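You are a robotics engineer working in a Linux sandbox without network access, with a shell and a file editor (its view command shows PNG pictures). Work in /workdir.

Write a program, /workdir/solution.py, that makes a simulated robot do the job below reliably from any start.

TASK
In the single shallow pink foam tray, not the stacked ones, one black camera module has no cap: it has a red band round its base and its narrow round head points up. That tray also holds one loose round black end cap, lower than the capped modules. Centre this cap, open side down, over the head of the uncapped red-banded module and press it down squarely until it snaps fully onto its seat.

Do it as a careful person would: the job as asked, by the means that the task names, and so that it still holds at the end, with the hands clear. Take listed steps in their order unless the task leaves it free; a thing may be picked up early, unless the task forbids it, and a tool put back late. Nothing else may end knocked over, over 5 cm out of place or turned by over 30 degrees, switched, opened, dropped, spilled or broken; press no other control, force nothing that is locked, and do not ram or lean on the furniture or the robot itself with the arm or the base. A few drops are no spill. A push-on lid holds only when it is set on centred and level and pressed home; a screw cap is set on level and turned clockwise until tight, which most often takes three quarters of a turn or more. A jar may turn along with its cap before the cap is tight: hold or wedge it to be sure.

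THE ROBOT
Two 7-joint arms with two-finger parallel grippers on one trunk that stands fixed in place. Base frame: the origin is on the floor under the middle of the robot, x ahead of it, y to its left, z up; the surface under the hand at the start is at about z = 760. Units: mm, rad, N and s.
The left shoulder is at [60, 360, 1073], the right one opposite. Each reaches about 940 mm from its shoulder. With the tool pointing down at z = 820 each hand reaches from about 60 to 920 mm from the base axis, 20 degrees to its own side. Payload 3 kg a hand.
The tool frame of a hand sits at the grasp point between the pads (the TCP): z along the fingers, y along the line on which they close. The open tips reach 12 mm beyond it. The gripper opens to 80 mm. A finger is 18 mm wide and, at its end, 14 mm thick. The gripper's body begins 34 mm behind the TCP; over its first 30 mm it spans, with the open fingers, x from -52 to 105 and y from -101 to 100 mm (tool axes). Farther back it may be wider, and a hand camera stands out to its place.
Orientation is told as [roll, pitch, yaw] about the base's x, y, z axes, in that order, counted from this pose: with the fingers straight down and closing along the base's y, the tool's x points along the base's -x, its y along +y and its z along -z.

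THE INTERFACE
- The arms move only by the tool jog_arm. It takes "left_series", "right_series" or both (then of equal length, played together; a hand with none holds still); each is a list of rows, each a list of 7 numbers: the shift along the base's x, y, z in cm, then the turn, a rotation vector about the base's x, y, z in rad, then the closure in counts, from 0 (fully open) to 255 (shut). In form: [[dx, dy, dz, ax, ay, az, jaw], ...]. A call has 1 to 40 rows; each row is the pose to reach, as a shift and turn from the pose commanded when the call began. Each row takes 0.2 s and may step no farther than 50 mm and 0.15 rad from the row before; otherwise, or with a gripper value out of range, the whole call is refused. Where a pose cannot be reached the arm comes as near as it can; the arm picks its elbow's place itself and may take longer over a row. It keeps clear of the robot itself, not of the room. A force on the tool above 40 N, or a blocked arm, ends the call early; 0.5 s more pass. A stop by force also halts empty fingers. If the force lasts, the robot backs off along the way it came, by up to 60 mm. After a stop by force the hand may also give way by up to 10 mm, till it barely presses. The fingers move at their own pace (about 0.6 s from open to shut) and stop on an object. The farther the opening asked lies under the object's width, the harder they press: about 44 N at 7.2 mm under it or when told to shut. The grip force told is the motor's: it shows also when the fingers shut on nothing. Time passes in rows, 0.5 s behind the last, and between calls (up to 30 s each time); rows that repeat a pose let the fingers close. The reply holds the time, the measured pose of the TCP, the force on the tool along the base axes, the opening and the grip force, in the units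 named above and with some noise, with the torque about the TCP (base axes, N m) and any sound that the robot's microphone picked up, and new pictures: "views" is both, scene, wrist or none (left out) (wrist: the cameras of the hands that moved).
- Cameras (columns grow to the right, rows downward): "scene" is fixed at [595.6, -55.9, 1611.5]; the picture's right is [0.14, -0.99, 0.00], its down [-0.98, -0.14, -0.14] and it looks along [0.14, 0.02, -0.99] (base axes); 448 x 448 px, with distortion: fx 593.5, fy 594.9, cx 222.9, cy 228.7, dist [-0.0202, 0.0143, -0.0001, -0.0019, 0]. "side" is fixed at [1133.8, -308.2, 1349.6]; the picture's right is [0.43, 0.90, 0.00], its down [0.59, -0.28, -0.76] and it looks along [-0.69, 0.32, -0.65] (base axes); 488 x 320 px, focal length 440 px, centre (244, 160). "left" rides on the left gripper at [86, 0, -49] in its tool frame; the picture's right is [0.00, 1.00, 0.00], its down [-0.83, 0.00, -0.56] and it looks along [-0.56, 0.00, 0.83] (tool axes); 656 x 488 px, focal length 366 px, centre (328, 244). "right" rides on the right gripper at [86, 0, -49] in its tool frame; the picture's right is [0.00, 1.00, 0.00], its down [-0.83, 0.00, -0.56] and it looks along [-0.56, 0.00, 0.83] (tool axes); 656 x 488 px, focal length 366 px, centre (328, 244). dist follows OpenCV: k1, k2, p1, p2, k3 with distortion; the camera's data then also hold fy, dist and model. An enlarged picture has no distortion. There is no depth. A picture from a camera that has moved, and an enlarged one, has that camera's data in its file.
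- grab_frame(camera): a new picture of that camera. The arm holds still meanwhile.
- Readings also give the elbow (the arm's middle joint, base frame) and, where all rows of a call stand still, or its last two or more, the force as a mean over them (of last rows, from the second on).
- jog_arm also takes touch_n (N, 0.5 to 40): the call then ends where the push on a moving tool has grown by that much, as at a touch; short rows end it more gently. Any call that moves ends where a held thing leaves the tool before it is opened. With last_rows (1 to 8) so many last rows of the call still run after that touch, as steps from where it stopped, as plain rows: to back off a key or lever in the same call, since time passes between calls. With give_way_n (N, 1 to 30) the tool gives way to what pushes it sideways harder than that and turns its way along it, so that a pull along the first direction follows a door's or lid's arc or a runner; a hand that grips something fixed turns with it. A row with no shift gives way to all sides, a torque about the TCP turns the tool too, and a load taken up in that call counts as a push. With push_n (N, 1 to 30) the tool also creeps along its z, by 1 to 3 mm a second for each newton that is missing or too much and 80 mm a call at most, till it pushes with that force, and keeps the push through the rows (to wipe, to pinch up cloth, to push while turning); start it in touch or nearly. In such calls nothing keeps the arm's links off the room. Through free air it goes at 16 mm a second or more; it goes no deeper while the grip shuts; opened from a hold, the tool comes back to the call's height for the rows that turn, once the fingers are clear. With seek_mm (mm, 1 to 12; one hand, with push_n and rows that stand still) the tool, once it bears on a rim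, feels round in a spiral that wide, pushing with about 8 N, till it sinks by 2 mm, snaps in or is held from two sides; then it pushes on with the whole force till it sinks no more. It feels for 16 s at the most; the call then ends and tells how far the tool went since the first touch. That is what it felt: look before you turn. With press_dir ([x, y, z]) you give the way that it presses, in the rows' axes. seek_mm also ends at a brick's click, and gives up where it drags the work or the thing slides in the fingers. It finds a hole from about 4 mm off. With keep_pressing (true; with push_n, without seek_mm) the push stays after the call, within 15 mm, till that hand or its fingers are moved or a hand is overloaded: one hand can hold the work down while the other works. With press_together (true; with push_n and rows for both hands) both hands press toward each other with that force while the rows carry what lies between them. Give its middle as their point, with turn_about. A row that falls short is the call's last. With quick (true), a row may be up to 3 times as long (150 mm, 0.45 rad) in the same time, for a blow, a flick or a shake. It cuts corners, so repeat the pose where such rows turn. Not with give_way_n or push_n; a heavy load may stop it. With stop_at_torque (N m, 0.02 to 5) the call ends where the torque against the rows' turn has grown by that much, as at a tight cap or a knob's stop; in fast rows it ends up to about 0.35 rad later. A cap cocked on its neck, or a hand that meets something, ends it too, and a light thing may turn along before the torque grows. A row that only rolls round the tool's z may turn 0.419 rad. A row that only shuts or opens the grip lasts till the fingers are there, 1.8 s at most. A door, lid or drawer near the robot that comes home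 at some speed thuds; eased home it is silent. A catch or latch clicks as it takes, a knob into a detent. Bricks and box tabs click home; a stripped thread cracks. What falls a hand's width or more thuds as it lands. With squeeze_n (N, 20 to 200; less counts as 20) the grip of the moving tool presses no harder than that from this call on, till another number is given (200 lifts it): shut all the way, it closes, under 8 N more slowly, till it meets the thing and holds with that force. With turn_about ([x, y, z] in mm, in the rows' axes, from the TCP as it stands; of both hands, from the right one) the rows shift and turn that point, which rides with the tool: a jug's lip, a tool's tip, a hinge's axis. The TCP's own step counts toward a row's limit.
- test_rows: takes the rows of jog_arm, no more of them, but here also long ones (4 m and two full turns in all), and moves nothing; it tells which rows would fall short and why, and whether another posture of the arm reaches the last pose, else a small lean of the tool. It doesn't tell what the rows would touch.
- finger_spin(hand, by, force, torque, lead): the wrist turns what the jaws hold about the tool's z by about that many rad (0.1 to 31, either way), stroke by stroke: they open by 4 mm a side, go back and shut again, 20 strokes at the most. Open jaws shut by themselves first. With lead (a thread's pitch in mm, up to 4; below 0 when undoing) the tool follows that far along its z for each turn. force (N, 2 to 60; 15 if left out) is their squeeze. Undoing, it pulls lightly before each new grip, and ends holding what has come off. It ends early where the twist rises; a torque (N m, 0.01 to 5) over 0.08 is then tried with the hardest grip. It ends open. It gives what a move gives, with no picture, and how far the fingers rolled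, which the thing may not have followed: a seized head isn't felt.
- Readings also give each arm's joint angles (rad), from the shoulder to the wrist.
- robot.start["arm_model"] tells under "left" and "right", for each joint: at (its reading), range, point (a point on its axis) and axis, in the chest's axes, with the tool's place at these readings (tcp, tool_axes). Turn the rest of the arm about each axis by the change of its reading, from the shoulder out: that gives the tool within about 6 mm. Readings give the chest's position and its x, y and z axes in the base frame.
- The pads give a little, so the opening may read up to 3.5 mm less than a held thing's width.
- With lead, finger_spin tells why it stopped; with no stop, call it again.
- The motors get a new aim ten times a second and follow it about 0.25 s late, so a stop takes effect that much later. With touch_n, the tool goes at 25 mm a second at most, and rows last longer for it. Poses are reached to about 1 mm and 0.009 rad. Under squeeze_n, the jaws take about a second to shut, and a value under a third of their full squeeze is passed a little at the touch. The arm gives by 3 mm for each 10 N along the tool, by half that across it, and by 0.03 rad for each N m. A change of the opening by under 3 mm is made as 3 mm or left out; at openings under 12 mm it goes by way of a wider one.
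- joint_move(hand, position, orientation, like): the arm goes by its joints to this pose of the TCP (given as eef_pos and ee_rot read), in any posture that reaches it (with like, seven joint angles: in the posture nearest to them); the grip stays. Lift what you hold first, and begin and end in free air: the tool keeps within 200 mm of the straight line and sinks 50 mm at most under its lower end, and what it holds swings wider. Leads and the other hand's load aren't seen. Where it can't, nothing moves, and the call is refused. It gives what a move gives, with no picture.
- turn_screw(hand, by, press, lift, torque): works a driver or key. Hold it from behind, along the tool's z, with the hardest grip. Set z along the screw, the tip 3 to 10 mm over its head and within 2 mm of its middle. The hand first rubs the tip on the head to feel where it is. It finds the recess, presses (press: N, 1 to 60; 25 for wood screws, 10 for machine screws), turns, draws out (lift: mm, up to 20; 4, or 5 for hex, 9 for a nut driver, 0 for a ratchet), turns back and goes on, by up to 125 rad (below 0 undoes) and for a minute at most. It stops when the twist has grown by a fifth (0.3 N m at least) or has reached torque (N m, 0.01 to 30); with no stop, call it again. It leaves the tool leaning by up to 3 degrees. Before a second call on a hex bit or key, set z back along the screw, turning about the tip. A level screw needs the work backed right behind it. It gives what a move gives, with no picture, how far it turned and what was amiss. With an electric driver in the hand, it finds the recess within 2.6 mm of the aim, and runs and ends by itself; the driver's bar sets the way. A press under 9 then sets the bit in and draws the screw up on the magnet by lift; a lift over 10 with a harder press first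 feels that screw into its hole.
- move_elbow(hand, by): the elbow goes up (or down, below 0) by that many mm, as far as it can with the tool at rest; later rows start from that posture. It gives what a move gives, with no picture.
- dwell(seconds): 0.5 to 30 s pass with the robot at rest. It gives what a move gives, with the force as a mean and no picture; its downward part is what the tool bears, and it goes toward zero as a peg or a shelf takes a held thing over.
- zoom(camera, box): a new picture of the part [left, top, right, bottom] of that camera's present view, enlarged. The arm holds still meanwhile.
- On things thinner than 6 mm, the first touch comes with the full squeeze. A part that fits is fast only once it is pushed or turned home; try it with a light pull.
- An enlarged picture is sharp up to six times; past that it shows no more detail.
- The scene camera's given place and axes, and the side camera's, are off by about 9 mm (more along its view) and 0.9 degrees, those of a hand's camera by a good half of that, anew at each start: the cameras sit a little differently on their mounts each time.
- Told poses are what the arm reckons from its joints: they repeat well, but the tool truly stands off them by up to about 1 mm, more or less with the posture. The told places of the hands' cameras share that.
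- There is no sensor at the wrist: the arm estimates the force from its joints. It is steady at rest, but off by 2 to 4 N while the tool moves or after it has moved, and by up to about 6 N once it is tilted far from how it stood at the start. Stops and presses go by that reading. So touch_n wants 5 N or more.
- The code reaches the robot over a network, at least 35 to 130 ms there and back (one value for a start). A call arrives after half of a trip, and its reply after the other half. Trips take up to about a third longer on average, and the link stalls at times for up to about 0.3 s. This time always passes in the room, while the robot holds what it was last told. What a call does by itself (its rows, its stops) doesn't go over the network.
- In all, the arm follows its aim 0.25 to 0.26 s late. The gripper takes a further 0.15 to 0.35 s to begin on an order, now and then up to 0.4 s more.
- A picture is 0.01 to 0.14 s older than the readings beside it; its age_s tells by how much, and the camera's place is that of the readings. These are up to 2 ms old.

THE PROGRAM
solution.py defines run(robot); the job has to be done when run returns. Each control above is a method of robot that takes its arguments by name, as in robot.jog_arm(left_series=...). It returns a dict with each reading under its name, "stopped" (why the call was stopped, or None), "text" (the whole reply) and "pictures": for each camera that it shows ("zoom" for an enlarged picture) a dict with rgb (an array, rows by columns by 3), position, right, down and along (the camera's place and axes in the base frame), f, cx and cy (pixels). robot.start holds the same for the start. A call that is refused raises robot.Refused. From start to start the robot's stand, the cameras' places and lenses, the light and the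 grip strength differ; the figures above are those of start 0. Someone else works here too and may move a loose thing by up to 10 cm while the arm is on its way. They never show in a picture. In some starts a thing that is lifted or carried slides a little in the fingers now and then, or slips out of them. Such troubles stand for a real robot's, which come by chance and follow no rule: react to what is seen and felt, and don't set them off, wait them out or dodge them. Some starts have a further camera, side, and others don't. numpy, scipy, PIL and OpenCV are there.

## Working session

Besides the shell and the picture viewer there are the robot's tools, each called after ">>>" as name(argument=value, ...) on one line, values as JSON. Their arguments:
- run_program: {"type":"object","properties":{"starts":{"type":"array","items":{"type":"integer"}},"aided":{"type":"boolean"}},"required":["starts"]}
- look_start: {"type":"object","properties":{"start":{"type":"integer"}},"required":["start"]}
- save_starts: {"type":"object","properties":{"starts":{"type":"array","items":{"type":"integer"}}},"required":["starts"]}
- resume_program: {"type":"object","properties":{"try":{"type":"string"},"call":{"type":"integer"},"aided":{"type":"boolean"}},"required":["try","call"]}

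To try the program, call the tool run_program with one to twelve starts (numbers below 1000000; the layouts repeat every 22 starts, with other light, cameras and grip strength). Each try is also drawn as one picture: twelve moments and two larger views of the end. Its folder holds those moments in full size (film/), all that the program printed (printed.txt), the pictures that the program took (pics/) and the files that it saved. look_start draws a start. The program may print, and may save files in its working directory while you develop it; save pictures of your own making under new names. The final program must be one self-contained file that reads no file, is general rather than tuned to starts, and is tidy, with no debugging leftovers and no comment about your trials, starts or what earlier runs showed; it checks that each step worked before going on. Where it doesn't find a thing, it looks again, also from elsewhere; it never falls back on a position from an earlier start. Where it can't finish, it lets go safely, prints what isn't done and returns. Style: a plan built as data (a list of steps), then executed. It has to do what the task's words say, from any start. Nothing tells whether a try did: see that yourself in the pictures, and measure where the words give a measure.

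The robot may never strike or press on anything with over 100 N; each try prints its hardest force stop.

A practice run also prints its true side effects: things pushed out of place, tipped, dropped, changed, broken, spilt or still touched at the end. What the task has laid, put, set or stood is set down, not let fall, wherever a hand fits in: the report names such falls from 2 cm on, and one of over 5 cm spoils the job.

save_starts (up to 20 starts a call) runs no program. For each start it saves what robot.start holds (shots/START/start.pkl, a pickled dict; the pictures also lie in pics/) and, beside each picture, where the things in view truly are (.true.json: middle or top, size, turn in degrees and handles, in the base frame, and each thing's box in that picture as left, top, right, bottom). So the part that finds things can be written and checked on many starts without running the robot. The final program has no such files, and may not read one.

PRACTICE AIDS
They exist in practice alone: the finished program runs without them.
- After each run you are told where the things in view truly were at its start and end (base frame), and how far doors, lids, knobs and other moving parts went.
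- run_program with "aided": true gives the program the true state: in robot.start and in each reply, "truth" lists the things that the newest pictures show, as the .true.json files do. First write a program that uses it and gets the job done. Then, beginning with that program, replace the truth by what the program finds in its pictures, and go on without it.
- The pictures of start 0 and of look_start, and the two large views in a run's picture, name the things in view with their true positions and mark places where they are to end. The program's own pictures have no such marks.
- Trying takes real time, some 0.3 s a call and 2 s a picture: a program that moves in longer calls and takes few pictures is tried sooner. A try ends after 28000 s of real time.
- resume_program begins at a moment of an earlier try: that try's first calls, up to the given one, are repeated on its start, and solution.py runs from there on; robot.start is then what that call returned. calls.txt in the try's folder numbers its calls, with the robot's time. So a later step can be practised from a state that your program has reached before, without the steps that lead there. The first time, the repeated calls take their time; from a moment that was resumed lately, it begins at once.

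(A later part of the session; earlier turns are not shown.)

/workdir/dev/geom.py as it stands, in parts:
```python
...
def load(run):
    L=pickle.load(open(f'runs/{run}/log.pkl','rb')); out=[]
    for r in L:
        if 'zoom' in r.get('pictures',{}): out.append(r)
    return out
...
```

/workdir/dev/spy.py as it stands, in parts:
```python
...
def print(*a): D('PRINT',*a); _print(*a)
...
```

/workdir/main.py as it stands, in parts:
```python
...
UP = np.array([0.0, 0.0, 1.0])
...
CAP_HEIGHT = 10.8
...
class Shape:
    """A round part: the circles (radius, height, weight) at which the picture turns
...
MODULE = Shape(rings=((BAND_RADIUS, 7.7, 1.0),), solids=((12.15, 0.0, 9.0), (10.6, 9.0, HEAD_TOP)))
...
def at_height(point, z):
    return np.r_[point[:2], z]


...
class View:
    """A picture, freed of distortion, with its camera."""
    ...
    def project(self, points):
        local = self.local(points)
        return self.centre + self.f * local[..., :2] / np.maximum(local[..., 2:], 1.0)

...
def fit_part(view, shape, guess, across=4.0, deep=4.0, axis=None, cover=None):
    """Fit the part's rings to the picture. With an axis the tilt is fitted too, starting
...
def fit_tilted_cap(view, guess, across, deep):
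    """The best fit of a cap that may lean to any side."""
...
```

>>> run_program(starts=[12,13,14,15,16,17], aided=true)

```text
start 12: the program ran to its end; ended at 656 s after 472 calls; force stops 0; side effects: reject module/cap tipped; picture: runs/027_start12/film.png
truly, at the start (base frame, mm): red-banded reject module middle [790.0, -50.0, 778.0], turned -90.0 degrees; round cap middle [757.0, -201.0, 785.0], turned 80.0 degrees; camera module middle [757.0, -201.0, 778.0], turned 80.0 degrees; round cap middle [789.0, -203.0, 785.0], turned -140.0 degrees; round cap middle [764.0, -166.0, 785.0], turned -150.0 degrees; camera module middle [789.0, -203.0, 778.0], turned -140.0 degrees; camera module middle [764.0, -166.0, 778.0], turned -150.0 degrees; camera module middle [878.0, -286.0, 823.0], turned -97.0 degrees; camera module middle [878.0, -319.0, 823.0], turned -81.0 degrees; round cap middle [798.0, -158.0, 785.0], turned -145.0 degrees; camera module middle [877.0, -353.0, 823.0], turned -88.0 degrees; camera module middle [798.0, -158.0, 778.0], turned -145.0 degrees; camera module middle [876.0, -386.0, 823.0], turned -84.0 degrees; camera module middle [877.0, -420.0, 823.0], turned -87.0 degrees; camera module middle [911.0, -319.0, 823.0], turned -90.0 degrees; camera module middle [912.0, -286.0, 823.0], turned -93.0 degrees
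truly, at the end (base frame, mm): red-banded reject module middle [868.0, -106.0, 778.0], turned -92.0 degrees; round cap middle [757.0, -201.0, 785.0], turned 80.0 degrees; camera module middle [757.0, -201.0, 778.0], turned 80.0 degrees; round cap middle [764.0, -166.0, 785.0], turned -150.0 degrees; camera module middle [764.0, -166.0, 778.0], turned -150.0 degrees; round cap middle [789.0, -203.0, 785.0], turned -140.0 degrees; camera module middle [789.0, -203.0, 778.0], turned -140.0 degrees; round cap middle [798.0, -158.0, 785.0], turned -145.0 degrees; camera module middle [798.0, -158.0, 778.0], turned -145.0 degrees; round cap middle [755.0, -67.0, 774.0], turned 10.0 degrees; camera module middle [878.0, -286.0, 823.0], turned -97.0 degrees; camera module middle [878.0, -319.0, 823.0], turned -81.0 degrees; camera module middle [877.0, -353.0, 823.0], turned -88.0 degrees; camera module middle [876.0, -386.0, 823.0], turned -84.0 degrees; camera module middle [912.0, -286.0, 823.0], turned -93.0 degrees; camera module middle [911.0, -319.0, 823.0], turned -90.0 degrees
scenario ('drop_at', -7, 0, 26)
could not centre the cap and set it over the head: the cap slipped out of the fingers
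could not find the module and the loose cap: the uncapped module and the loose cap were not both found
could not find the module and the loose cap: the uncapped module and the loose cap were not both found
could not map the tray from above: the module is no longer where it was
could not map the tray from above: the module is no longer where it was
could not find the module and the loose cap: the uncapped module and the loose cap were not both found
could not find the module and the loose cap: the uncapped module and the loose cap were not both found
could not find the module and the loose cap: the uncapped module and the loose cap were not both found
not done: the cap is not known to be snapped onto the red-banded module

start 13: the program ran to its end; ended at 778 s after 486 calls; force stops 0; side effects: reject module/cap tipped; picture: runs/027_start13/film.png
truly, at the start (base frame, mm): red-banded reject module middle [790.0, -50.0, 778.0], turned -90.0 degrees; round cap middle [757.0, -201.0, 785.0], turned 80.0 degrees; camera module middle [757.0, -201.0, 778.0], turned 80.0 degrees; round cap middle [764.0, -166.0, 785.0], turned -150.0 degrees; round cap middle [789.0, -203.0, 785.0], turned -140.0 degrees; camera module middle [764.0, -166.0, 778.0], turned -150.0 degrees; camera module middle [789.0, -203.0, 778.0], turned -140.0 degrees; round cap middle [798.0, -158.0, 785.0], turned -145.0 degrees; camera module middle [798.0, -158.0, 778.0], turned -145.0 degrees; camera module middle [878.0, -286.0, 823.0], turned -97.0 degrees; camera module middle [878.0, -319.0, 823.0], turned -81.0 degrees; camera module middle [877.0, -353.0, 823.0], turned -88.0 degrees; camera module middle [876.0, -386.0, 823.0], turned -84.0 degrees; camera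 module middle [877.0, -420.0, 823.0], turned -87.0 degrees; camera module middle [911.0, -319.0, 823.0], turned -90.0 degrees; camera module middle [876.0, -454.0, 823.0], turned -93.0 degrees
truly, at the end (base frame, mm): red-banded reject module middle [790.0, -50.0, 778.0], turned -90.0 degrees; round cap middle [750.0, -28.0, 774.0], turned -170.0 degrees
scenario ('drop_at', -11, 0, 28)
could not centre the cap and set it over the head: the cap slipped out of the fingers
could not find the module and the loose cap: the uncapped module and the loose cap were not both found
could not find the module and the loose cap: the uncapped module and the loose cap were not both found
could not find the module and the loose cap: the uncapped module and the loose cap were not both found
could not find the module and the loose cap: the uncapped module and the loose cap were not both found
could not find the module and the loose cap: the uncapped module and the loose cap were not both found
could not find the module and the loose cap: the uncapped module and the loose cap were not both found
could not find the module and the loose cap: the uncapped module and the loose cap were not both found
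not done: the cap is not known to be snapped onto the red-banded module

start 14: the program ran to its end; ended at 829 s after 498 calls; force stops 0; side effects: reject module/cap tipped; picture: runs/027_start14/film.png
truly, at the start (base frame, mm): red-banded reject module middle [790.0, -50.0, 778.0], turned -90.0 degrees; round cap middle [757.0, -201.0, 785.0], turned 80.0 degrees; camera module middle [757.0, -201.0, 778.0], turned 80.0 degrees; round cap middle [764.0, -166.0, 785.0], turned -150.0 degrees; round cap middle [789.0, -203.0, 785.0], turned -140.0 degrees; camera module middle [764.0, -166.0, 778.0], turned -150.0 degrees; camera module middle [789.0, -203.0, 778.0], turned -140.0 degrees; round cap middle [798.0, -158.0, 785.0], turned -145.0 degrees; camera module middle [878.0, -319.0, 823.0], turned -81.0 degrees; camera module middle [798.0, -158.0, 778.0], turned -145.0 degrees; camera module middle [878.0, -286.0, 823.0], turned -97.0 degrees; camera module middle [877.0, -353.0, 823.0], turned -88.0 degrees; camera module middle [876.0, -386.0, 823.0], turned -84.0 degrees; camera module middle [877.0, -420.0, 823.0], turned -87.0 degrees; camera module middle [876.0, -454.0, 823.0], turned -93.0 degrees; camera module middle [911.0, -319.0, 823.0], turned -90.0 degrees
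truly, at the end (base frame, mm): red-banded reject module middle [790.0, -50.0, 778.0], turned -90.0 degrees; round cap middle [751.0, -25.0, 774.0], turned 172.0 degrees; round cap middle [951.0, 273.0, 965.0], turned 128.0 degrees; round cap middle [950.0, 301.0, 965.0], turned 139.0 degrees
scenario ('drop_at', -14, 0, 28)
could not centre the cap and set it over the head: the cap slipped out of the fingers
could not find the module and the loose cap: the uncapped module and the loose cap were not both found
could not find the module and the loose cap: the uncapped module and the loose cap were not both found
could not find the module and the loose cap: the uncapped module and the loose cap were not both found
could not find the module and the loose cap: the uncapped module and the loose cap were not both found
could not find the module and the loose cap: the uncapped module and the loose cap were not both found
could not find the module and the loose cap: the uncapped module and the loose cap were not both found
could not find the module and the loose cap: the uncapped module and the loose cap were not both found
not done: the cap is not known to be snapped onto the red-banded module

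start 15: the program ran to its end; ended at 634 s after 487 calls; force stops 0; side effects: reject module/cap tipped; picture: runs/027_start15/film.png
truly, at the start (base frame, mm): red-banded reject module middle [790.0, -50.0, 778.0], turned -90.0 degrees; round cap middle [757.0, -201.0, 785.0], turned 80.0 degrees; camera module middle [757.0, -201.0, 778.0], turned 80.0 degrees; round cap middle [764.0, -166.0, 785.0], turned -150.0 degrees; camera module middle [764.0, -166.0, 778.0], turned -150.0 degrees; round cap middle [789.0, -203.0, 785.0], turned -140.0 degrees; camera module middle [789.0, -203.0, 778.0], turned -140.0 degrees; round cap middle [800.0, 40.0, 774.0], turned -90.0 degrees; round cap middle [798.0, -158.0, 785.0], turned -145.0 degrees; camera module middle [798.0, -158.0, 778.0], turned -145.0 degrees; round cap middle [951.0, 273.0, 965.0], turned 128.0 degrees; round cap middle [950.0, 301.0, 965.0], turned 139.0 degrees; camera module middle [878.0, -286.0, 823.0], turned -97.0 degrees; camera module middle [878.0, -319.0, 823.0], turned -81.0 degrees; camera module middle [877.0, -353.0, 823.0], turned -88.0 degrees; round cap middle [978.0, 273.0, 965.0], turned 140.0 degrees
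truly, at the end (base frame, mm): red-banded reject module middle [790.0, -50.0, 778.0], turned -90.0 degrees; round cap middle [757.0, -201.0, 785.0], turned 80.0 degrees; camera module middle [757.0, -201.0, 778.0], turned 80.0 degrees; round cap middle [764.0, -166.0, 785.0], turned -150.0 degrees; camera module middle [764.0, -166.0, 778.0], turned -150.0 degrees; round cap middle [789.0, -203.0, 785.0], turned -140.0 degrees; camera module middle [789.0, -203.0, 778.0], turned -140.0 degrees; round cap middle [798.0, -158.0, 785.0], turned -145.0 degrees; camera module middle [798.0, -158.0, 778.0], turned -145.0 degrees; round cap middle [754.0, -68.0, 774.0], turned -18.0 degrees; camera module middle [878.0, -286.0, 823.0], turned -97.0 degrees; camera module middle [877.0, -353.0, 823.0], turned -88.0 degrees; camera module middle [876.0, -386.0, 823.0], turned -84.0 degrees; camera module middle [912.0, -286.0, 823.0], turned -93.0 degrees; camera module middle [877.0, -420.0, 823.0], turned -87.0 degrees
scenario ('drop_at', -17, 0, 30)
could not centre the cap and set it over the head: the cap slipped out of the fingers
could not find the module and the loose cap: the uncapped module and the loose cap were not both found
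could not find the module and the loose cap: the uncapped module and the loose cap were not both found
could not find the module and the loose cap: the uncapped module and the loose cap were not both found
could not find the module and the loose cap: the uncapped module and the loose cap were not both found
could not find the module and the loose cap: the uncapped module and the loose cap were not both found
could not find the module and the loose cap: the uncapped module and the loose cap were not both found
could not find the module and the loose cap: the uncapped module and the loose cap were not both found
not done: the cap is not known to be snapped onto the red-banded module

start 16: the program ran to its end; ended at 737 s after 491 calls; force stops 0; side effects: reject module/cap tipped; picture: runs/027_start16/film.png
truly, at the start (base frame, mm): red-banded reject module middle [790.0, -50.0, 778.0], turned -90.0 degrees; round cap middle [757.0, -201.0, 785.0], turned 80.0 degrees; camera module middle [757.0, -201.0, 778.0], turned 80.0 degrees; round cap middle [764.0, -166.0, 785.0], turned -150.0 degrees; camera module middle [764.0, -166.0, 778.0], turned -150.0 degrees; round cap middle [789.0, -203.0, 785.0], turned -140.0 degrees; camera module middle [789.0, -203.0, 778.0], turned -140.0 degrees; round cap middle [798.0, -158.0, 785.0], turned -145.0 degrees; camera module middle [798.0, -158.0, 778.0], turned -145.0 degrees; camera module middle [878.0, -286.0, 823.0], turned -97.0 degrees; camera module middle [878.0, -319.0, 823.0], turned -81.0 degrees; camera module middle [877.0, -353.0, 823.0], turned -88.0 degrees; round cap middle [800.0, 40.0, 774.0], turned -90.0 degrees; camera module middle [876.0, -386.0, 823.0], turned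 -84.0 degrees
truly, at the end (base frame, mm): red-banded reject module middle [790.0, -50.0, 778.0], turned -90.0 degrees; round cap middle [757.0, -201.0, 785.0], turned 80.0 degrees; camera module middle [757.0, -201.0, 778.0], turned 80.0 degrees; round cap middle [764.0, -166.0, 785.0], turned -150.0 degrees; camera module middle [764.0, -166.0, 778.0], turned -150.0 degrees; round cap middle [789.0, -203.0, 785.0], turned -140.0 degrees; camera module middle [789.0, -203.0, 778.0], turned -140.0 degrees; round cap middle [798.0, -158.0, 785.0], turned -145.0 degrees; camera module middle [798.0, -158.0, 778.0], turned -145.0 degrees; round cap middle [758.0, -65.0, 774.0], turned -24.0 degrees; camera module middle [878.0, -286.0, 823.0], turned -97.0 degrees; camera module middle [878.0, -319.0, 823.0], turned -81.0 degrees; camera module middle [877.0, -353.0, 823.0], turned -88.0 degrees; camera module middle [876.0, -386.0, 823.0], turned -84.0 degrees; camera module middle [912.0, -286.0, 823.0], turned -93.0 degrees; camera module middle [911.0, -319.0, 823.0], turned -90.0 degrees
scenario ('drop_at', -20, 0, 30)
could not centre the cap and set it over the head: the cap slipped out of the fingers
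could not find the module and the loose cap: the uncapped module and the loose cap were not both found
could not find the module and the loose cap: the uncapped module and the loose cap were not both found
could not find the module and the loose cap: the uncapped module and the loose cap were not both found
could not find the module and the loose cap: the uncapped module and the loose cap were not both found
could not find the module and the loose cap: the uncapped module and the loose cap were not both found
could not find the module and the loose cap: the uncapped module and the loose cap were not both found
could not find the module and the loose cap: the uncapped module and the loose cap were not both found
not done: the cap is not known to be snapped onto the red-banded module

start 17: the program ran to its end; ended at 872 s after 502 calls; force stops 0; side effects: reject module/cap tipped; picture: runs/027_start17/film.png
truly, at the start (base frame, mm): red-banded reject module middle [790.0, -50.0, 778.0], turned -90.0 degrees; round cap middle [757.0, -201.0, 785.0], turned 80.0 degrees; camera module middle [757.0, -201.0, 778.0], turned 80.0 degrees; round cap middle [764.0, -166.0, 785.0], turned -150.0 degrees; camera module middle [764.0, -166.0, 778.0], turned -150.0 degrees; round cap middle [789.0, -203.0, 785.0], turned -140.0 degrees; camera module middle [789.0, -203.0, 778.0], turned -140.0 degrees; round cap middle [798.0, -158.0, 785.0], turned -145.0 degrees; camera module middle [798.0, -158.0, 778.0], turned -145.0 degrees; camera module middle [878.0, -286.0, 823.0], turned -97.0 degrees; camera module middle [878.0, -319.0, 823.0], turned -81.0 degrees; camera module middle [877.0, -353.0, 823.0], turned -88.0 degrees; camera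 module middle [912.0, -286.0, 823.0], turned -93.0 degrees; camera module middle [876.0, -386.0, 823.0], turned -84.0 degrees; camera module middle [911.0, -319.0, 823.0], turned -90.0 degrees; camera module middle [910.0, -354.0, 823.0], turned -90.0 degrees
truly, at the end (base frame, mm): red-banded reject module middle [790.0, -50.0, 778.0], turned -90.0 degrees; round cap middle [743.0, -21.0, 774.0], turned 175.0 degrees
scenario ('drop_at', -22.5, 0, 30)
could not centre the cap and set it over the head: the cap slipped out of the fingers
could not find the module and the loose cap: the uncapped module and the loose cap were not both found
could not find the module and the loose cap: the uncapped module and the loose cap were not both found
could not find the module and the loose cap: the uncapped module and the loose cap were not both found
could not find the module and the loose cap: the uncapped module and the loose cap were not both found
could not find the module and the loose cap: the uncapped module and the loose cap were not both found
could not find the module and the loose cap: the uncapped module and the loose cap were not both found
could not find the module and the loose cap: the uncapped module and the loose cap were not both found
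not done: the cap is not known to be snapped onto the red-banded module
```

```bash
cd /workdir; ls runs | tr '\n' ' '; echo; grep -l "left the tool" runs/*/calls.txt runs/*/printed.txt runs/*/detail.txt 2>/dev/null; for f in $(grep -l "left the tool" runs/*/detail.txt); do echo == $f; grep "^#\|STEP" $f | grep -B4 "left the tool" | cut -c1-150; done; cat dev/pic.py; grep -n "STEP\|PRINT" runs/027_start12/detail.txt | sed -n 10,40p | cut -c1-170
```

```text
002_start0 003_start0 004_start0 005_start0 006_start0 007_start1 007_start2 007_start3 007_start4 007_start5 007_start9 008_start0 009_start0 010_start0 011_start0 011_start1 012_start0 012_start1 013_start2 013_start4 013_start6 013_start7 013_start8 013_start9 014_start2 014_start4 015_start10 015_start11 015_start6 015_start7 015_start8 015_start9 016_start0 016_start2 016_start9 017_start0 017_start2 017_start5 017_start9 018_start2 018_start4 018_start5 019_start0 019_start1 019_start2 019_start3 019_start4 019_start5 020_start0 020_start1 020_start2 020_start4 021_start1 022_start0 022_start1 022_start2 022_start4 022_start6 025_start0 025_start1 025_start37 026_start101 026_start102 026_start103 026_start104 026_start105 026_start106 026_start107 026_start108 026_start109 026_start110 026_start111 026_start112 027_start12 027_start13 027_start14 027_start15 027_start16 027_start17 
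runs/019_start3/printed.txt
runs/022_start4/printed.txt
runs/026_start109/printed.txt
runs/019_start3/detail.txt
runs/022_start4/detail.txt
runs/026_start109/detail.txt
== runs/019_start3/detail.txt
#20 t31.3 r [799.0, -10.8, 784.2] [-0.004, 0.384, -2.702] F [0.4, 1.4, 0.7] w 24.8 q4 1.162   
STEP lift the cap [25. 22.] [([790.0, -100.0, 778.0], 0), ([800.0, -10.0, 774.0], 1)]
#21 t33.1 r [798.7, -10.1, 811.6] [-0.004, 0.384, -2.702] F [1.1, 1.1, 0.3] w 24.8 q4 1.199   
STEP carry the cap to the module [25. 22.] [([790.0, -100.0, 778.0], 0), ([800.0, -10.0, 801.0], 1)]
#23 t34.4 r [784.0, -54.8, 811.6] [0.0, 0.384, -2.744] F [1.1, 1.6, 0.9] w 0.0 q4 1.4   stopped in row 4 (right hand): the held thing left the tool; t
== runs/022_start4/detail.txt
#20 t32.2 l [749.0, 39.7, 784.6] [0.0, 0.386, 2.703] F [1.0, 0.3, 0.7] w 25.0 q4 1.506   
STEP lift the cap [-25.  22.] [([740.0, -50.0, 778.0], 0), ([750.0, 39.0, 774.0], 1)]
#21 t34.0 l [749.3, 38.5, 811.9] [0.0, 0.386, 2.703] F [0.8, 1.2, -1.0] w 25.0 q4 1.534   
STEP carry the cap to the module [-25.  22.] [([740.0, -50.0, 778.0], 0), ([750.0, 38.0, 802.0], 1)]
#23 t35.5 l [727.3, -13.8, 811.4] [-0.002, 0.384, 2.63] F [0.4, 1.9, 1.9] w 0.0 q4 1.508   stopped in row 5 (left hand): the held thing left the tool;
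== runs/026_start109/detail.txt
#20 t29.2 l [798.8, 39.4, 784.1] [0.005, 0.384, 2.73] F [-0.5, -0.3, -0.3] w 24.9 q4 1.246   
STEP lift the cap [-23.  22.] 
#21 t31.0 l [798.0, 39.1, 812.0] [0.005, 0.384, 2.73] F [-0.3, 0.0, 0.7] w 24.9 q4 1.286   
STEP carry the cap to the module [-23.  22.] 
#23 t32.1 l [785.6, 5.5, 811.2] [-0.003, 0.384, 2.686] F [-1.4, 0.8, 0.2] w 0.0 q4 1.265   stopped in row 3 (left hand): the held thing left the tool;
--
#45 t68.1 l [794.6, 28.0, 783.9] [-0.003, 0.382, 2.718] F [-0.1, -0.5, 1.6] w 23.1 q4 1.241   
STEP lift the cap [-24.  22.] 
#46 t69.9 l [794.9, 27.8, 811.3] [-0.003, 0.382, 2.718] F [-0.4, 0.4, -0.6] w 23.1 q4 1.274   
STEP carry the cap to the module [-24.  22.] 
#48 t71.0 l [782.9, -4.3, 811.3] [-0.002, 0.382, 2.677] F [0.6, 1.0, 0.8] w 0.0 q4 1.253   stopped in row 3 (left hand): the held thing left the tool;
"""pic.py RUN n1 n2 ... : contact sheet of the pictures of these calls -> dev/a.png"""
import pickle,sys,numpy as np,cv2
st,L=pickle.load(open(sys.argv[1]+'/log.pkl','rb'))
ims=[]
for n in map(int,sys.argv[2:]):
    p=list(L[n-1][2]['pictures'].values())[0]; im=cv2.resize(np.ascontiguousarray(p['rgb'][...,::-1]),(492,366),interpolation=cv2.INTER_AREA)
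    cv2.putText(im,f'{n} {L[n-1][0]}',(5,18),0,.6,(0,255,255),2); ims.append(im)
c=3 if len(ims)>4 else 2
while len(ims)%c: ims.append(ims[0]*0)
cv2.imwrite('dev/a.png',np.vstack([np.hstack(ims[i:i+c]) for i in range(0,len(ims),c)]))
44:STEP carry the cap to the module [28. 22.] [([790.0, -50.0, 778.0], 0), ([800.0, 40.0, 801.0], 0)]
48:STEP DEV dropper [23. 22.] [([790.0, -50.0, 778.0], 0), ([768.0, -60.0, 801.0], 0)]
61:STEP centre the cap and set it over the head [23. 22.] [([790.0, -50.0, 778.0], 0), ([755.0, -67.0, 774.0], 180)]
62:PRINT could not centre the cap and set it over the head: the cap slipped out of the fingers
63:STEP come to rest [23. 22.] [([790.0, -50.0, 778.0], 0), ([755.0, -67.0, 774.0], 180)]
65:STEP take the hand away [23. 22.] [([790.0, -50.0, 778.0], 0), ([755.0, -67.0, 774.0], 180)]
68:STEP park the idle arm [23. 22.] [([868.0, -106.0, 778.0], 0), ([755.0, -67.0, 774.0], 180)]
69:STEP find the module and the loose cap [23. 22.] [([868.0, -106.0, 778.0], 0), ([755.0, -67.0, 774.0], 180)]
248:PRINT could not find the module and the loose cap: the uncapped module and the loose cap were not both found
249:STEP come to rest [23. 22.] [([868.0, -106.0, 778.0], 0), ([755.0, -67.0, 774.0], 180)]
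251:STEP take the hand away [23. 22.] [([868.0, -106.0, 778.0], 0), ([755.0, -67.0, 774.0], 180)]
252:STEP park the idle arm [23. 22.] [([868.0, -106.0, 778.0], 0), ([755.0, -67.0, 774.0], 180)]
253:STEP find the module and the loose cap [23. 22.] [([868.0, -106.0, 778.0], 0), ([755.0, -67.0, 774.0], 180)]
423:PRINT could not find the module and the loose cap: the uncapped module and the loose cap were not both found
424:STEP come to rest [23. 22.] [([868.0, -106.0, 778.0], 0), ([755.0, -67.0, 774.0], 180)]
426:STEP take the hand away [23. 22.] [([868.0, -106.0, 778.0], 0), ([755.0, -67.0, 774.0], 180)]
427:STEP park the idle arm [23. 22.] [([868.0, -106.0, 778.0], 0), ([755.0, -67.0, 774.0], 180)]
428:STEP find the module and the loose cap [23. 22.] [([868.0, -106.0, 778.0], 0), ([755.0, -67.0, 774.0], 180)]
588:STEP keep to this arm [23. 22.] [([868.0, -106.0, 778.0], 0), ([755.0, -67.0, 774.0], 180)]
589:STEP map the tray from above [23. 22.] [([868.0, -106.0, 778.0], 0), ([755.0, -67.0, 774.0], 180)]
594:PRINT could not map the tray from above: the module is no longer where it was
595:STEP come to rest [23. 22.] [([868.0, -106.0, 778.0], 0), ([755.0, -67.0, 774.0], 180)]
597:STEP take the hand away [23. 22.] [([868.0, -106.0, 778.0], 0), ([755.0, -67.0, 774.0], 180)]
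598:STEP park the idle arm [23. 22.] [([868.0, -106.0, 778.0], 0), ([755.0, -67.0, 774.0], 180)]
599:STEP find the module and the loose cap [23. 22.] [([868.0, -106.0, 778.0], 0), ([755.0, -67.0, 774.0], 180)]
764:STEP keep to this arm [23. 22.] [([868.0, -106.0, 778.0], 0), ([755.0, -67.0, 774.0], 180)]
765:STEP map the tray from above [23. 22.] [([868.0, -106.0, 778.0], 0), ([755.0, -67.0, 774.0], 180)]
770:PRINT could not map the tray from above: the module is no longer where it was
771:STEP come to rest [23. 22.] [([868.0, -106.0, 778.0], 0), ([755.0, -67.0, 774.0], 180)]
773:STEP take the hand away [23. 22.] [([868.0, -106.0, 778.0], 0), ([755.0, -67.0, 774.0], 180)]
774:STEP park the idle arm [23. 22.] [([868.0, -106.0, 778.0], 0), ([755.0, -67.0, 774.0], 180)]
```

```bash
cd /workdir; sed -n 69,100p runs/027_start12/detail.txt | cut -c1-140; sed -n 570,594p runs/027_start12/detail.txt | cut -c1-140; python - <<'E'
import pickle,numpy as np,cv2
ims=[]
for s in (12,13,14,15,16,17):
    st,L=pickle.load(open(f'runs/027_start{s}/log.pkl','rb'))
    n=0
    for i,(name,kw,r) in enumerate(L):
        if name=='zoom':
            t=[t for t in r.get('truth',[]) if t['name']=='round cap' and t['tilt']>150]
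            if t:
                p=r['pictures']['zoom']; ax=np.column_stack([p[k] for k in('right','down','along')]); l=(np.array(t[0]['centre'])-p['position'])@ax
                px=np.array([p['cx'],p['cy']])+p['f']*l[:2]/l[2]
                if np.linalg.norm(px-[328,244])<120 and l[2]>150:
                    im=cv2.resize(np.ascontiguousarray(p['rgb'][...,::-1]),(410,305),interpolation=cv2.INTER_AREA); cv2.putText(im,f'{s} #{i+1}',(5,18),0,.6,(0,255,255),2); ims.append(im); n+=1
                    if n==2: break
while len(ims)%3: ims.append(ims[0]*0)
cv2.imwrite('dev/a.png',np.vstack([np.hstack(ims[i:i+3]) for i in range(0,len(ims),3)]))
E
```

```text
STEP find the module and the loose cap [23. 22.] [([868.0, -106.0, 778.0], 0), ([755.0, -67.0, 774.0], 180)]
#36 t54.2 r [713.8, -55.5, 972.1] [-0.004, 0.18, 1.653] F [-0.7, -0.9, -1.5] w 0.0 q4 1.306   
#37 t58.0 r [685.0, -44.7, 999.6] [-0.004, 0.002, 0.004] F [0.1, -1.6, -0.5] w 0.0 q4 1.496   
     fit CAP [752.23 -66.39 775.77] tilt [ 2.  -0.1] q 0.44
     fit CAP [752.19 -66.39 775.81] tilt [ 2.  -0.1] q 0.45
     fit CAP [742.84 -65.69 789.72] tilt [7.  6.6] q 0.32
     fit CAP [740.08 -65.12 795.18] tilt [-4.4  6.3] q 0.4
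     fit CAP [752.35 -66.4  775.64] tilt [ 1.7 -0.2] q 0.44
     fit CAP [741.38 -65.   793.08] tilt [-4.6 -7.6] q 0.38
     fit CAP [752.18 -66.39 775.83] tilt [ 2.  -0.1] q 0.45
     fit CAP [742.26 -65.76 790.58] tilt [7.8 8. ] q 0.33
     fit CAP [740.05 -65.13 795.22] tilt [-4.3  6.4] q 0.4
     fit CAP [741.42 -64.99 793.01] tilt [-4.6 -7.7] q 0.37
     fit CAP [752.59 -66.39 775.33] tilt [ 1.5 -0.6] q 0.39
     fit MOD [758.95 -67.09 764.2 ] tilt [0. 0.] q 0.76
     band 0.0
     fit CAP [ 849.37 -101.42  786.29] tilt [3.8 2.5] q 0.34
     fit CAP [ 849.25 -101.39  786.4 ] tilt [3.9 2.4] q 0.34
     fit CAP [ 849.27 -101.4   786.37] tilt [3.9 2.4] q 0.34
     fit CAP [ 859.44 -103.45  777.34] tilt [-0.2  0.1] q 0.39
     fit CAP [ 844.95 -100.35  790.98] tilt [-3.  -0.6] q 0.3
     fit MOD [ 869.41 -105.46  766.69] tilt [0. 0.] q 0.89
     band 0.92
     fit CAP [ 797.38 -157.35  779.64] tilt [ 0. -0.] q 0.7
     fit MOD [ 794.63 -155.84  768.26] tilt [0. 0.] q 0.69
     band 0.0
     fit CAP [ 788.19 -202.12  779.96] tilt [0.  0.1] q 0.78
     fit MOD [ 788.81 -202.48  768.26] tilt [0. 0.] q 0.77
     band 0.0
     fit CAP [ 755.81 -199.62  780.75] tilt [ 0.3 -0.4] q 0.71
     fit MOD [ 756.76 -200.49  768.26] tilt [0. 0.] q 0.97
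     band 0.0
     fit MOD [ 763.37 -165.78  768.26] tilt [0. 0.] q 0.81
     band 0.0
#217 t305.1 r [510.1, -240.0, 1000.0] [-0.002, 0.002, 0.004] F [0.0, -1.1, -0.4] w 0.0 q4 2.436   
     fit CAP [751.57 -68.48 772.65] tilt [6.6 3.2] q 0.43
     fit CAP [746.03 -71.53 777.  ] tilt [7.3 2.4] q 0.37
     fit CAP [751.63 -68.45 772.6 ] tilt [6.5 3.1] q 0.42
     fit CAP [721.33 -84.25 795.53] tilt [-3.1  1.9] q 0.31
     fit MOD [765.69 -60.9  762.61] tilt [0. 0.] q 0.65
     band 0.0
     fit CAP [ 820.22 -120.25  796.42] tilt [-1.  -0.7] q 0.42
     fit MOD [ 849.48 -110.51  779.4 ] tilt [0. 0.] q 0.54
     band 0.91
     fit CAP [ 754.66 -201.1   781.04] tilt [-1.1  0.2] q 0.68
     fit MOD [ 751.26 -201.47  768.26] tilt [0. 0.] q 0.51
     fit MOD [ 751.26 -201.47  768.26] tilt [0. 0.] q 0.51
     band 0.0
     mount [-5.4 -1.8 -0.9] [-0.0019 -0.0039  0.0022] place 2 [ 849.1  -110.37  768.32]
     mount [-5.4 -1.8 -0.9] [-0.0019 -0.0039  0.0022] place 3 [ 754.38 -201.06  780.32]
STEP keep to this arm [23. 22.] [([868.0, -106.0, 778.0], 0), ([755.0, -67.0, 774.0], 180)]
STEP map the tray from above [23. 22.] [([868.0, -106.0, 778.0], 0), ([755.0, -67.0, 774.0], 180)]
#222 t313.2 r [639.1, -202.4, 978.2] [-0.004, 0.292, 1.888] F [-2.2, -0.7, -1.5] w 0.0 q4 1.979   
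#223 t316.7 r [743.8, -172.2, 959.3] [0.002, 0.522, -2.869] F [-0.3, -3.2, -0.2] w 0.0 q4 1.93   
     fit CAP [ 756.81 -200.4   780.56] tilt [0. 0.] q 0.71
     mount [-5.5 -1.6 -0.8] [-0.0027 -0.0036  0.0011] place 3 [ 755.98 -200.63  780.55]
PRINT could not map the tray from above: the module is no longer where it was
```

View /workdir/dev/a.png

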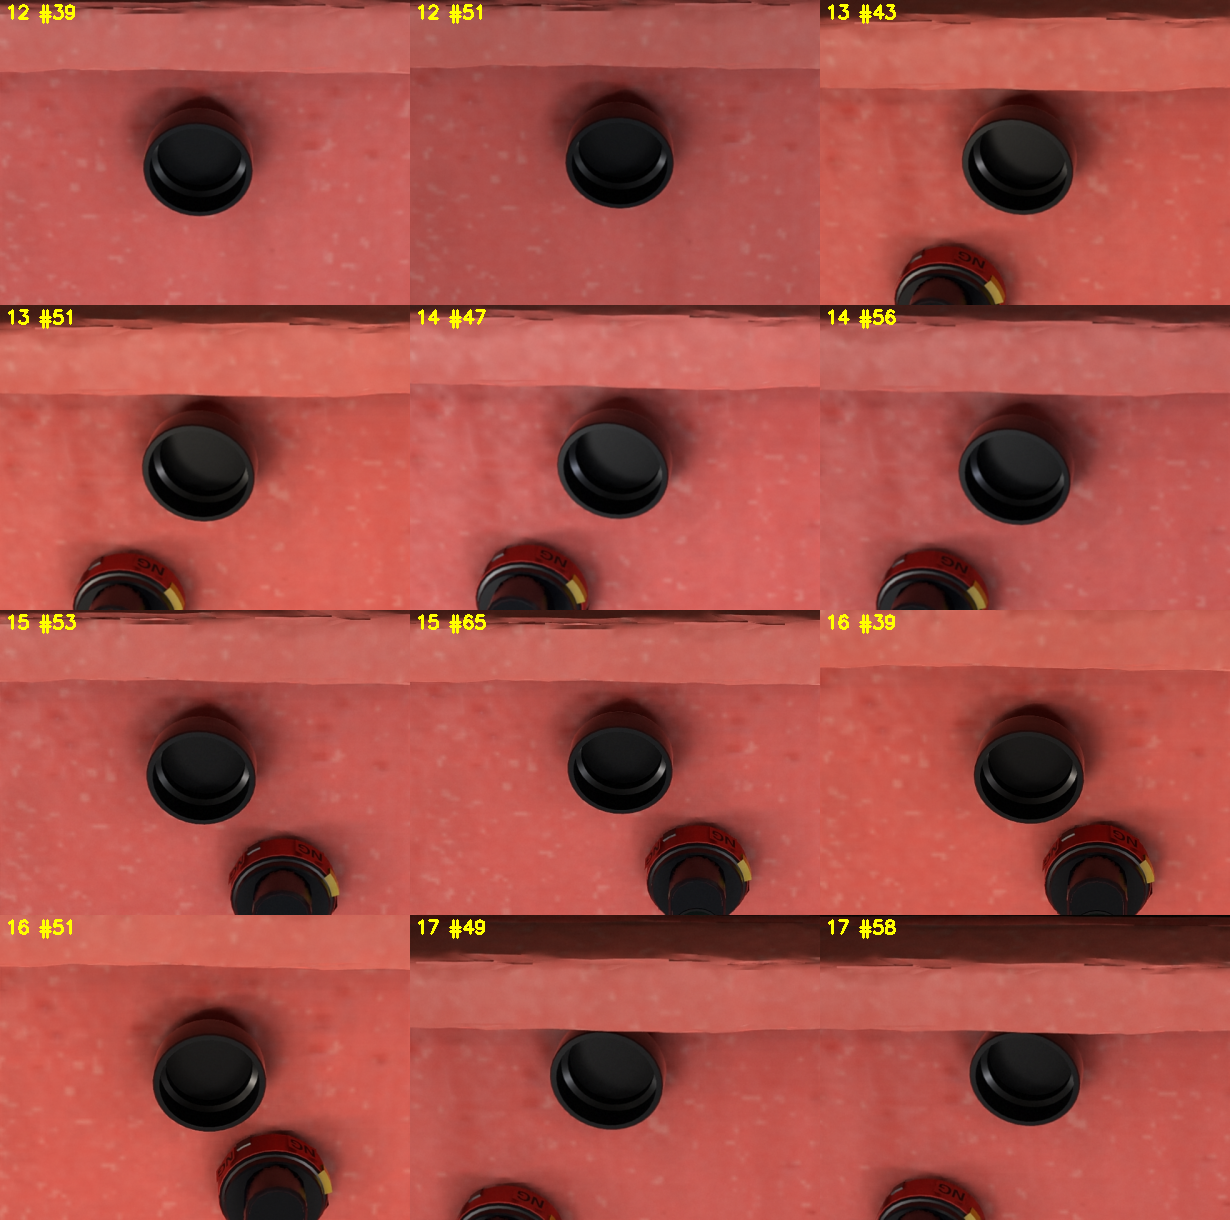

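```bash
cd /workdir; cat > dev/t_up.py <<'E'
import pickle,sys,numpy as np,cv2
sys.path.insert(0,'.')
from main import *
UPT=Shape(rings=((12.2,CAP_HEIGHT,1.0),),solids=((12.18,3.7,CAP_HEIGHT),))
for s in (12,13,15,17):
    st,L=pickle.load(open(f'runs/027_start{s}/log.pkl','rb'))
    seen={}
    for i,(name,kw,r) in enumerate(L[:260]):
        if name!='zoom': continue
        v=View(r['pictures']['zoom'])
        for t in r.get('truth',[]):
            if t['name'] not in('round cap','red-banded reject module'): continue
            c=np.array(t['centre']); 
            if np.linalg.norm(v.project(c)-[328,244])>110 or c[2]>900: continue
            kind='mod' if 'red' in t['name'] else 'UP' if t['tilt']>150 else 'capped' if c[2]==785 else 'cap'
            key=(kind,tuple((v.position/20).round()))
            if key in seen or sum(k[0]==kind for k in seen)>3: continue
            seen[key]=1
            g=at_height(c,768 if c[2]<790 else c[2]-6)
            a=fit_tilted_cap(v,g+4*UP,9,24); b=fit_part(v,UPT,g,9,24); m=fit_part(v,MODULE,g,9,24)
            print(s,i+1,kind.ljust(6),'d',int(np.linalg.norm(v.position-c)),'CAP %.2f UPT %.2f MOD %.2f'%(a.quality,b.quality,m.quality),(b.foot-g).round(1))
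E
python dev/t_up.py; python dev/pic.py runs/026_start109 5 74 75 77
```

```text
12 5 mod    d 333 CAP 0.35 UPT 0.68 MOD 0.89 [-5.5  6.4  5.6]
12 6 cap    d 355 CAP 0.85 UPT 0.74 MOD 1.00 [-0.1  6.7 -3.4]
12 9 cap    d 273 CAP 0.94 UPT 1.00 MOD 1.00 [ 0.9 -6.3 -2.8]
12 10 mod    d 270 CAP 0.58 UPT 0.93 MOD 0.90 [ 1.3 -4.3  5.5]
12 13 cap    d 203 CAP 0.91 UPT 1.00 MOD 1.00 [ 1.2 -6.1 -3.8]
12 15 cap    d 129 CAP 0.89 UPT 0.83 MOD 1.00 [ 0.8 -6.4 -4.1]
12 24 mod    d 115 CAP 0.40 UPT 0.73 MOD 0.88 [ 1.4 -5.4  0.8]
12 29 mod    d 119 CAP 0.72 UPT 0.50 MOD 0.80 [ 2.2 -5.2  0.7]
12 39 UP     d 315 CAP 0.45 UPT 0.79 MOD 0.75 [-0.7  7.   2.9]
12 41 capped d 347 CAP 0.71 UPT 0.68 MOD 0.91 [1.4 7.2 7.2]
12 51 UP     d 317 CAP 0.44 UPT 0.78 MOD 0.76 [-0.8  6.4  2.8]
12 53 capped d 348 CAP 0.70 UPT 0.68 MOD 0.88 [1.3 6.7 7.3]
12 74 UP     d 356 CAP 0.43 UPT 0.78 MOD 0.71 [-0.7  5.5  1.6]
12 76 capped d 335 CAP 0.75 UPT 0.70 MOD 0.94 [0.  6.2 8.1]
12 82 UP     d 429 CAP 0.40 UPT 0.79 MOD 0.71 [ 1.9  7.8 -1.8]
12 84 capped d 471 CAP 0.68 UPT 0.52 MOD 0.69 [1.4 8.1 5.9]
13 5 mod    d 343 CAP 0.36 UPT 0.66 MOD 0.90 [-7.5  2.8  8.7]
13 6 cap    d 342 CAP 0.73 UPT 0.76 MOD 0.94 [-1.8  0.  -1.5]
13 9 cap    d 275 CAP 0.90 UPT 0.97 MOD 0.97 [ 0.4  0.8 -0. ]
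13 10 mod    d 273 CAP 0.62 UPT 0.93 MOD 0.90 [1.  2.8 7.7]
13 13 cap    d 206 CAP 0.58 UPT 1.00 MOD 1.00 [ 0.7  0.5 -1.7]
13 15 cap    d 132 CAP 0.88 UPT 0.87 MOD 1.00 [ 0.5  0.  -1.9]
13 24 mod    d 116 CAP 0.51 UPT 0.74 MOD 1.00 [ 1.8 -0.8  3. ]
13 27 mod    d 122 CAP 0.36 UPT 0.62 MOD 0.99 [ 2.3 -1.3  2.6]
13 43 UP     d 321 CAP 0.44 UPT 0.95 MOD 1.00 [-2.9  0.9  5.5]
13 45 capped d 384 CAP 0.64 UPT 0.64 MOD 0.89 [-1.6  0.7 11.9]
13 81 UP     d 432 CAP 0.40 UPT 0.79 MOD 0.68 [-2.5  0.7  3.6]
13 84 capped d 499 CAP 0.59 UPT 0.47 MOD 0.65 [-2.8  1.5 12.6]
13 93 UP     d 504 CAP 0.38 UPT 0.81 MOD 0.75 [-3.   2.4  6.4]
15 5 mod    d 339 CAP 0.36 UPT 0.65 MOD 0.89 [-4.4 -0.8  4. ]
15 6 cap    d 360 CAP 0.82 UPT 0.75 MOD 0.99 [ 2.8 -1.2 -5.4]
15 9 cap    d 274 CAP 0.92 UPT 1.00 MOD 1.00 [-2.2 -1.9 -7. ]
15 10 mod    d 268 CAP 0.66 UPT 0.93 MOD 0.91 [-2.4 -0.   2.6]
15 13 cap    d 201 CAP 0.93 UPT 1.00 MOD 1.00 [-2.4 -1.1 -7.3]
15 15 cap    d 127 CAP 0.90 UPT 0.85 MOD 1.00 [-2.6 -0.7 -7.7]
15 24 mod    d 113 CAP 0.43 UPT 0.74 MOD 0.88 [-1.5  0.  -2.4]
15 27 mod    d 120 CAP 0.66 UPT 0.50 MOD 0.80 [-0.6  0.2 -2.6]
15 53 UP     d 315 CAP 0.42 UPT 0.81 MOD 0.71 [ 1.  -0.7  1.6]
15 55 capped d 348 CAP 0.67 UPT 0.67 MOD 0.88 [ 2.5 -0.7  5.1]
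15 65 UP     d 323 CAP 0.42 UPT 0.79 MOD 0.73 [ 1.1 -1.   1.2]
15 67 capped d 356 CAP 0.69 UPT 0.68 MOD 0.88 [ 2.5 -0.8  5.2]
15 89 UP     d 355 CAP 0.44 UPT 0.79 MOD 0.69 [ 2.9 -2.4 -0.3]
15 90 capped d 336 CAP 0.70 UPT 0.71 MOD 0.92 [ 2.6 -1.4  6.1]
15 97 UP     d 429 CAP 0.49 UPT 0.82 MOD 0.77 [ 2.5 -1.2 -1.3]
15 98 capped d 472 CAP 0.65 UPT 0.47 MOD 0.62 [ 2.2 -1.   5.5]
17 5 mod    d 350 CAP 0.35 UPT 0.65 MOD 0.90 [-6.4  2.8 10.8]
17 6 cap    d 348 CAP 0.74 UPT 0.72 MOD 0.94 [-0.2 -0.3  1.7]
17 9 cap    d 276 CAP 0.94 UPT 0.99 MOD 0.99 [-3.2 -0.3  0.8]
17 10 mod    d 273 CAP 0.62 UPT 0.93 MOD 0.91 [-3.2  1.7  9.1]
17 13 cap    d 205 CAP 0.85 UPT 1.00 MOD 1.00 [-2.4 -0.4  0.1]
17 15 cap    d 133 CAP 0.87 UPT 0.84 MOD 1.00 [-1.9 -0.7 -0.1]
17 24 mod    d 116 CAP 0.53 UPT 0.73 MOD 1.00 [-0.7 -1.4  4.8]
17 31 mod    d 120 CAP 0.31 UPT 0.55 MOD 0.89 [ 0.  -1.7  4.1]
17 49 UP     d 316 CAP 0.43 UPT 0.91 MOD 0.83 [-0.9  0.7  7.7]
17 52 capped d 383 CAP 0.68 UPT 0.66 MOD 0.80 [ 0.2  0.3 13.2]
17 58 UP     d 322 CAP 0.40 UPT 0.86 MOD 0.75 [-1.   0.9  7.8]
17 60 capped d 391 CAP 0.66 UPT 0.62 MOD 0.57 [ 0.1  0.5 13.3]
17 88 UP     d 426 CAP 0.34 UPT 0.61 MOD 0.41 [-2.   0.6  7.8]
17 93 capped d 499 CAP 0.58 UPT 0.46 MOD 0.63 [-0.9  0.6 14.5]
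17 100 UP     d 496 CAP 0.36 UPT 0.59 MOD 0.34 [0.  0.4 6.4]
```

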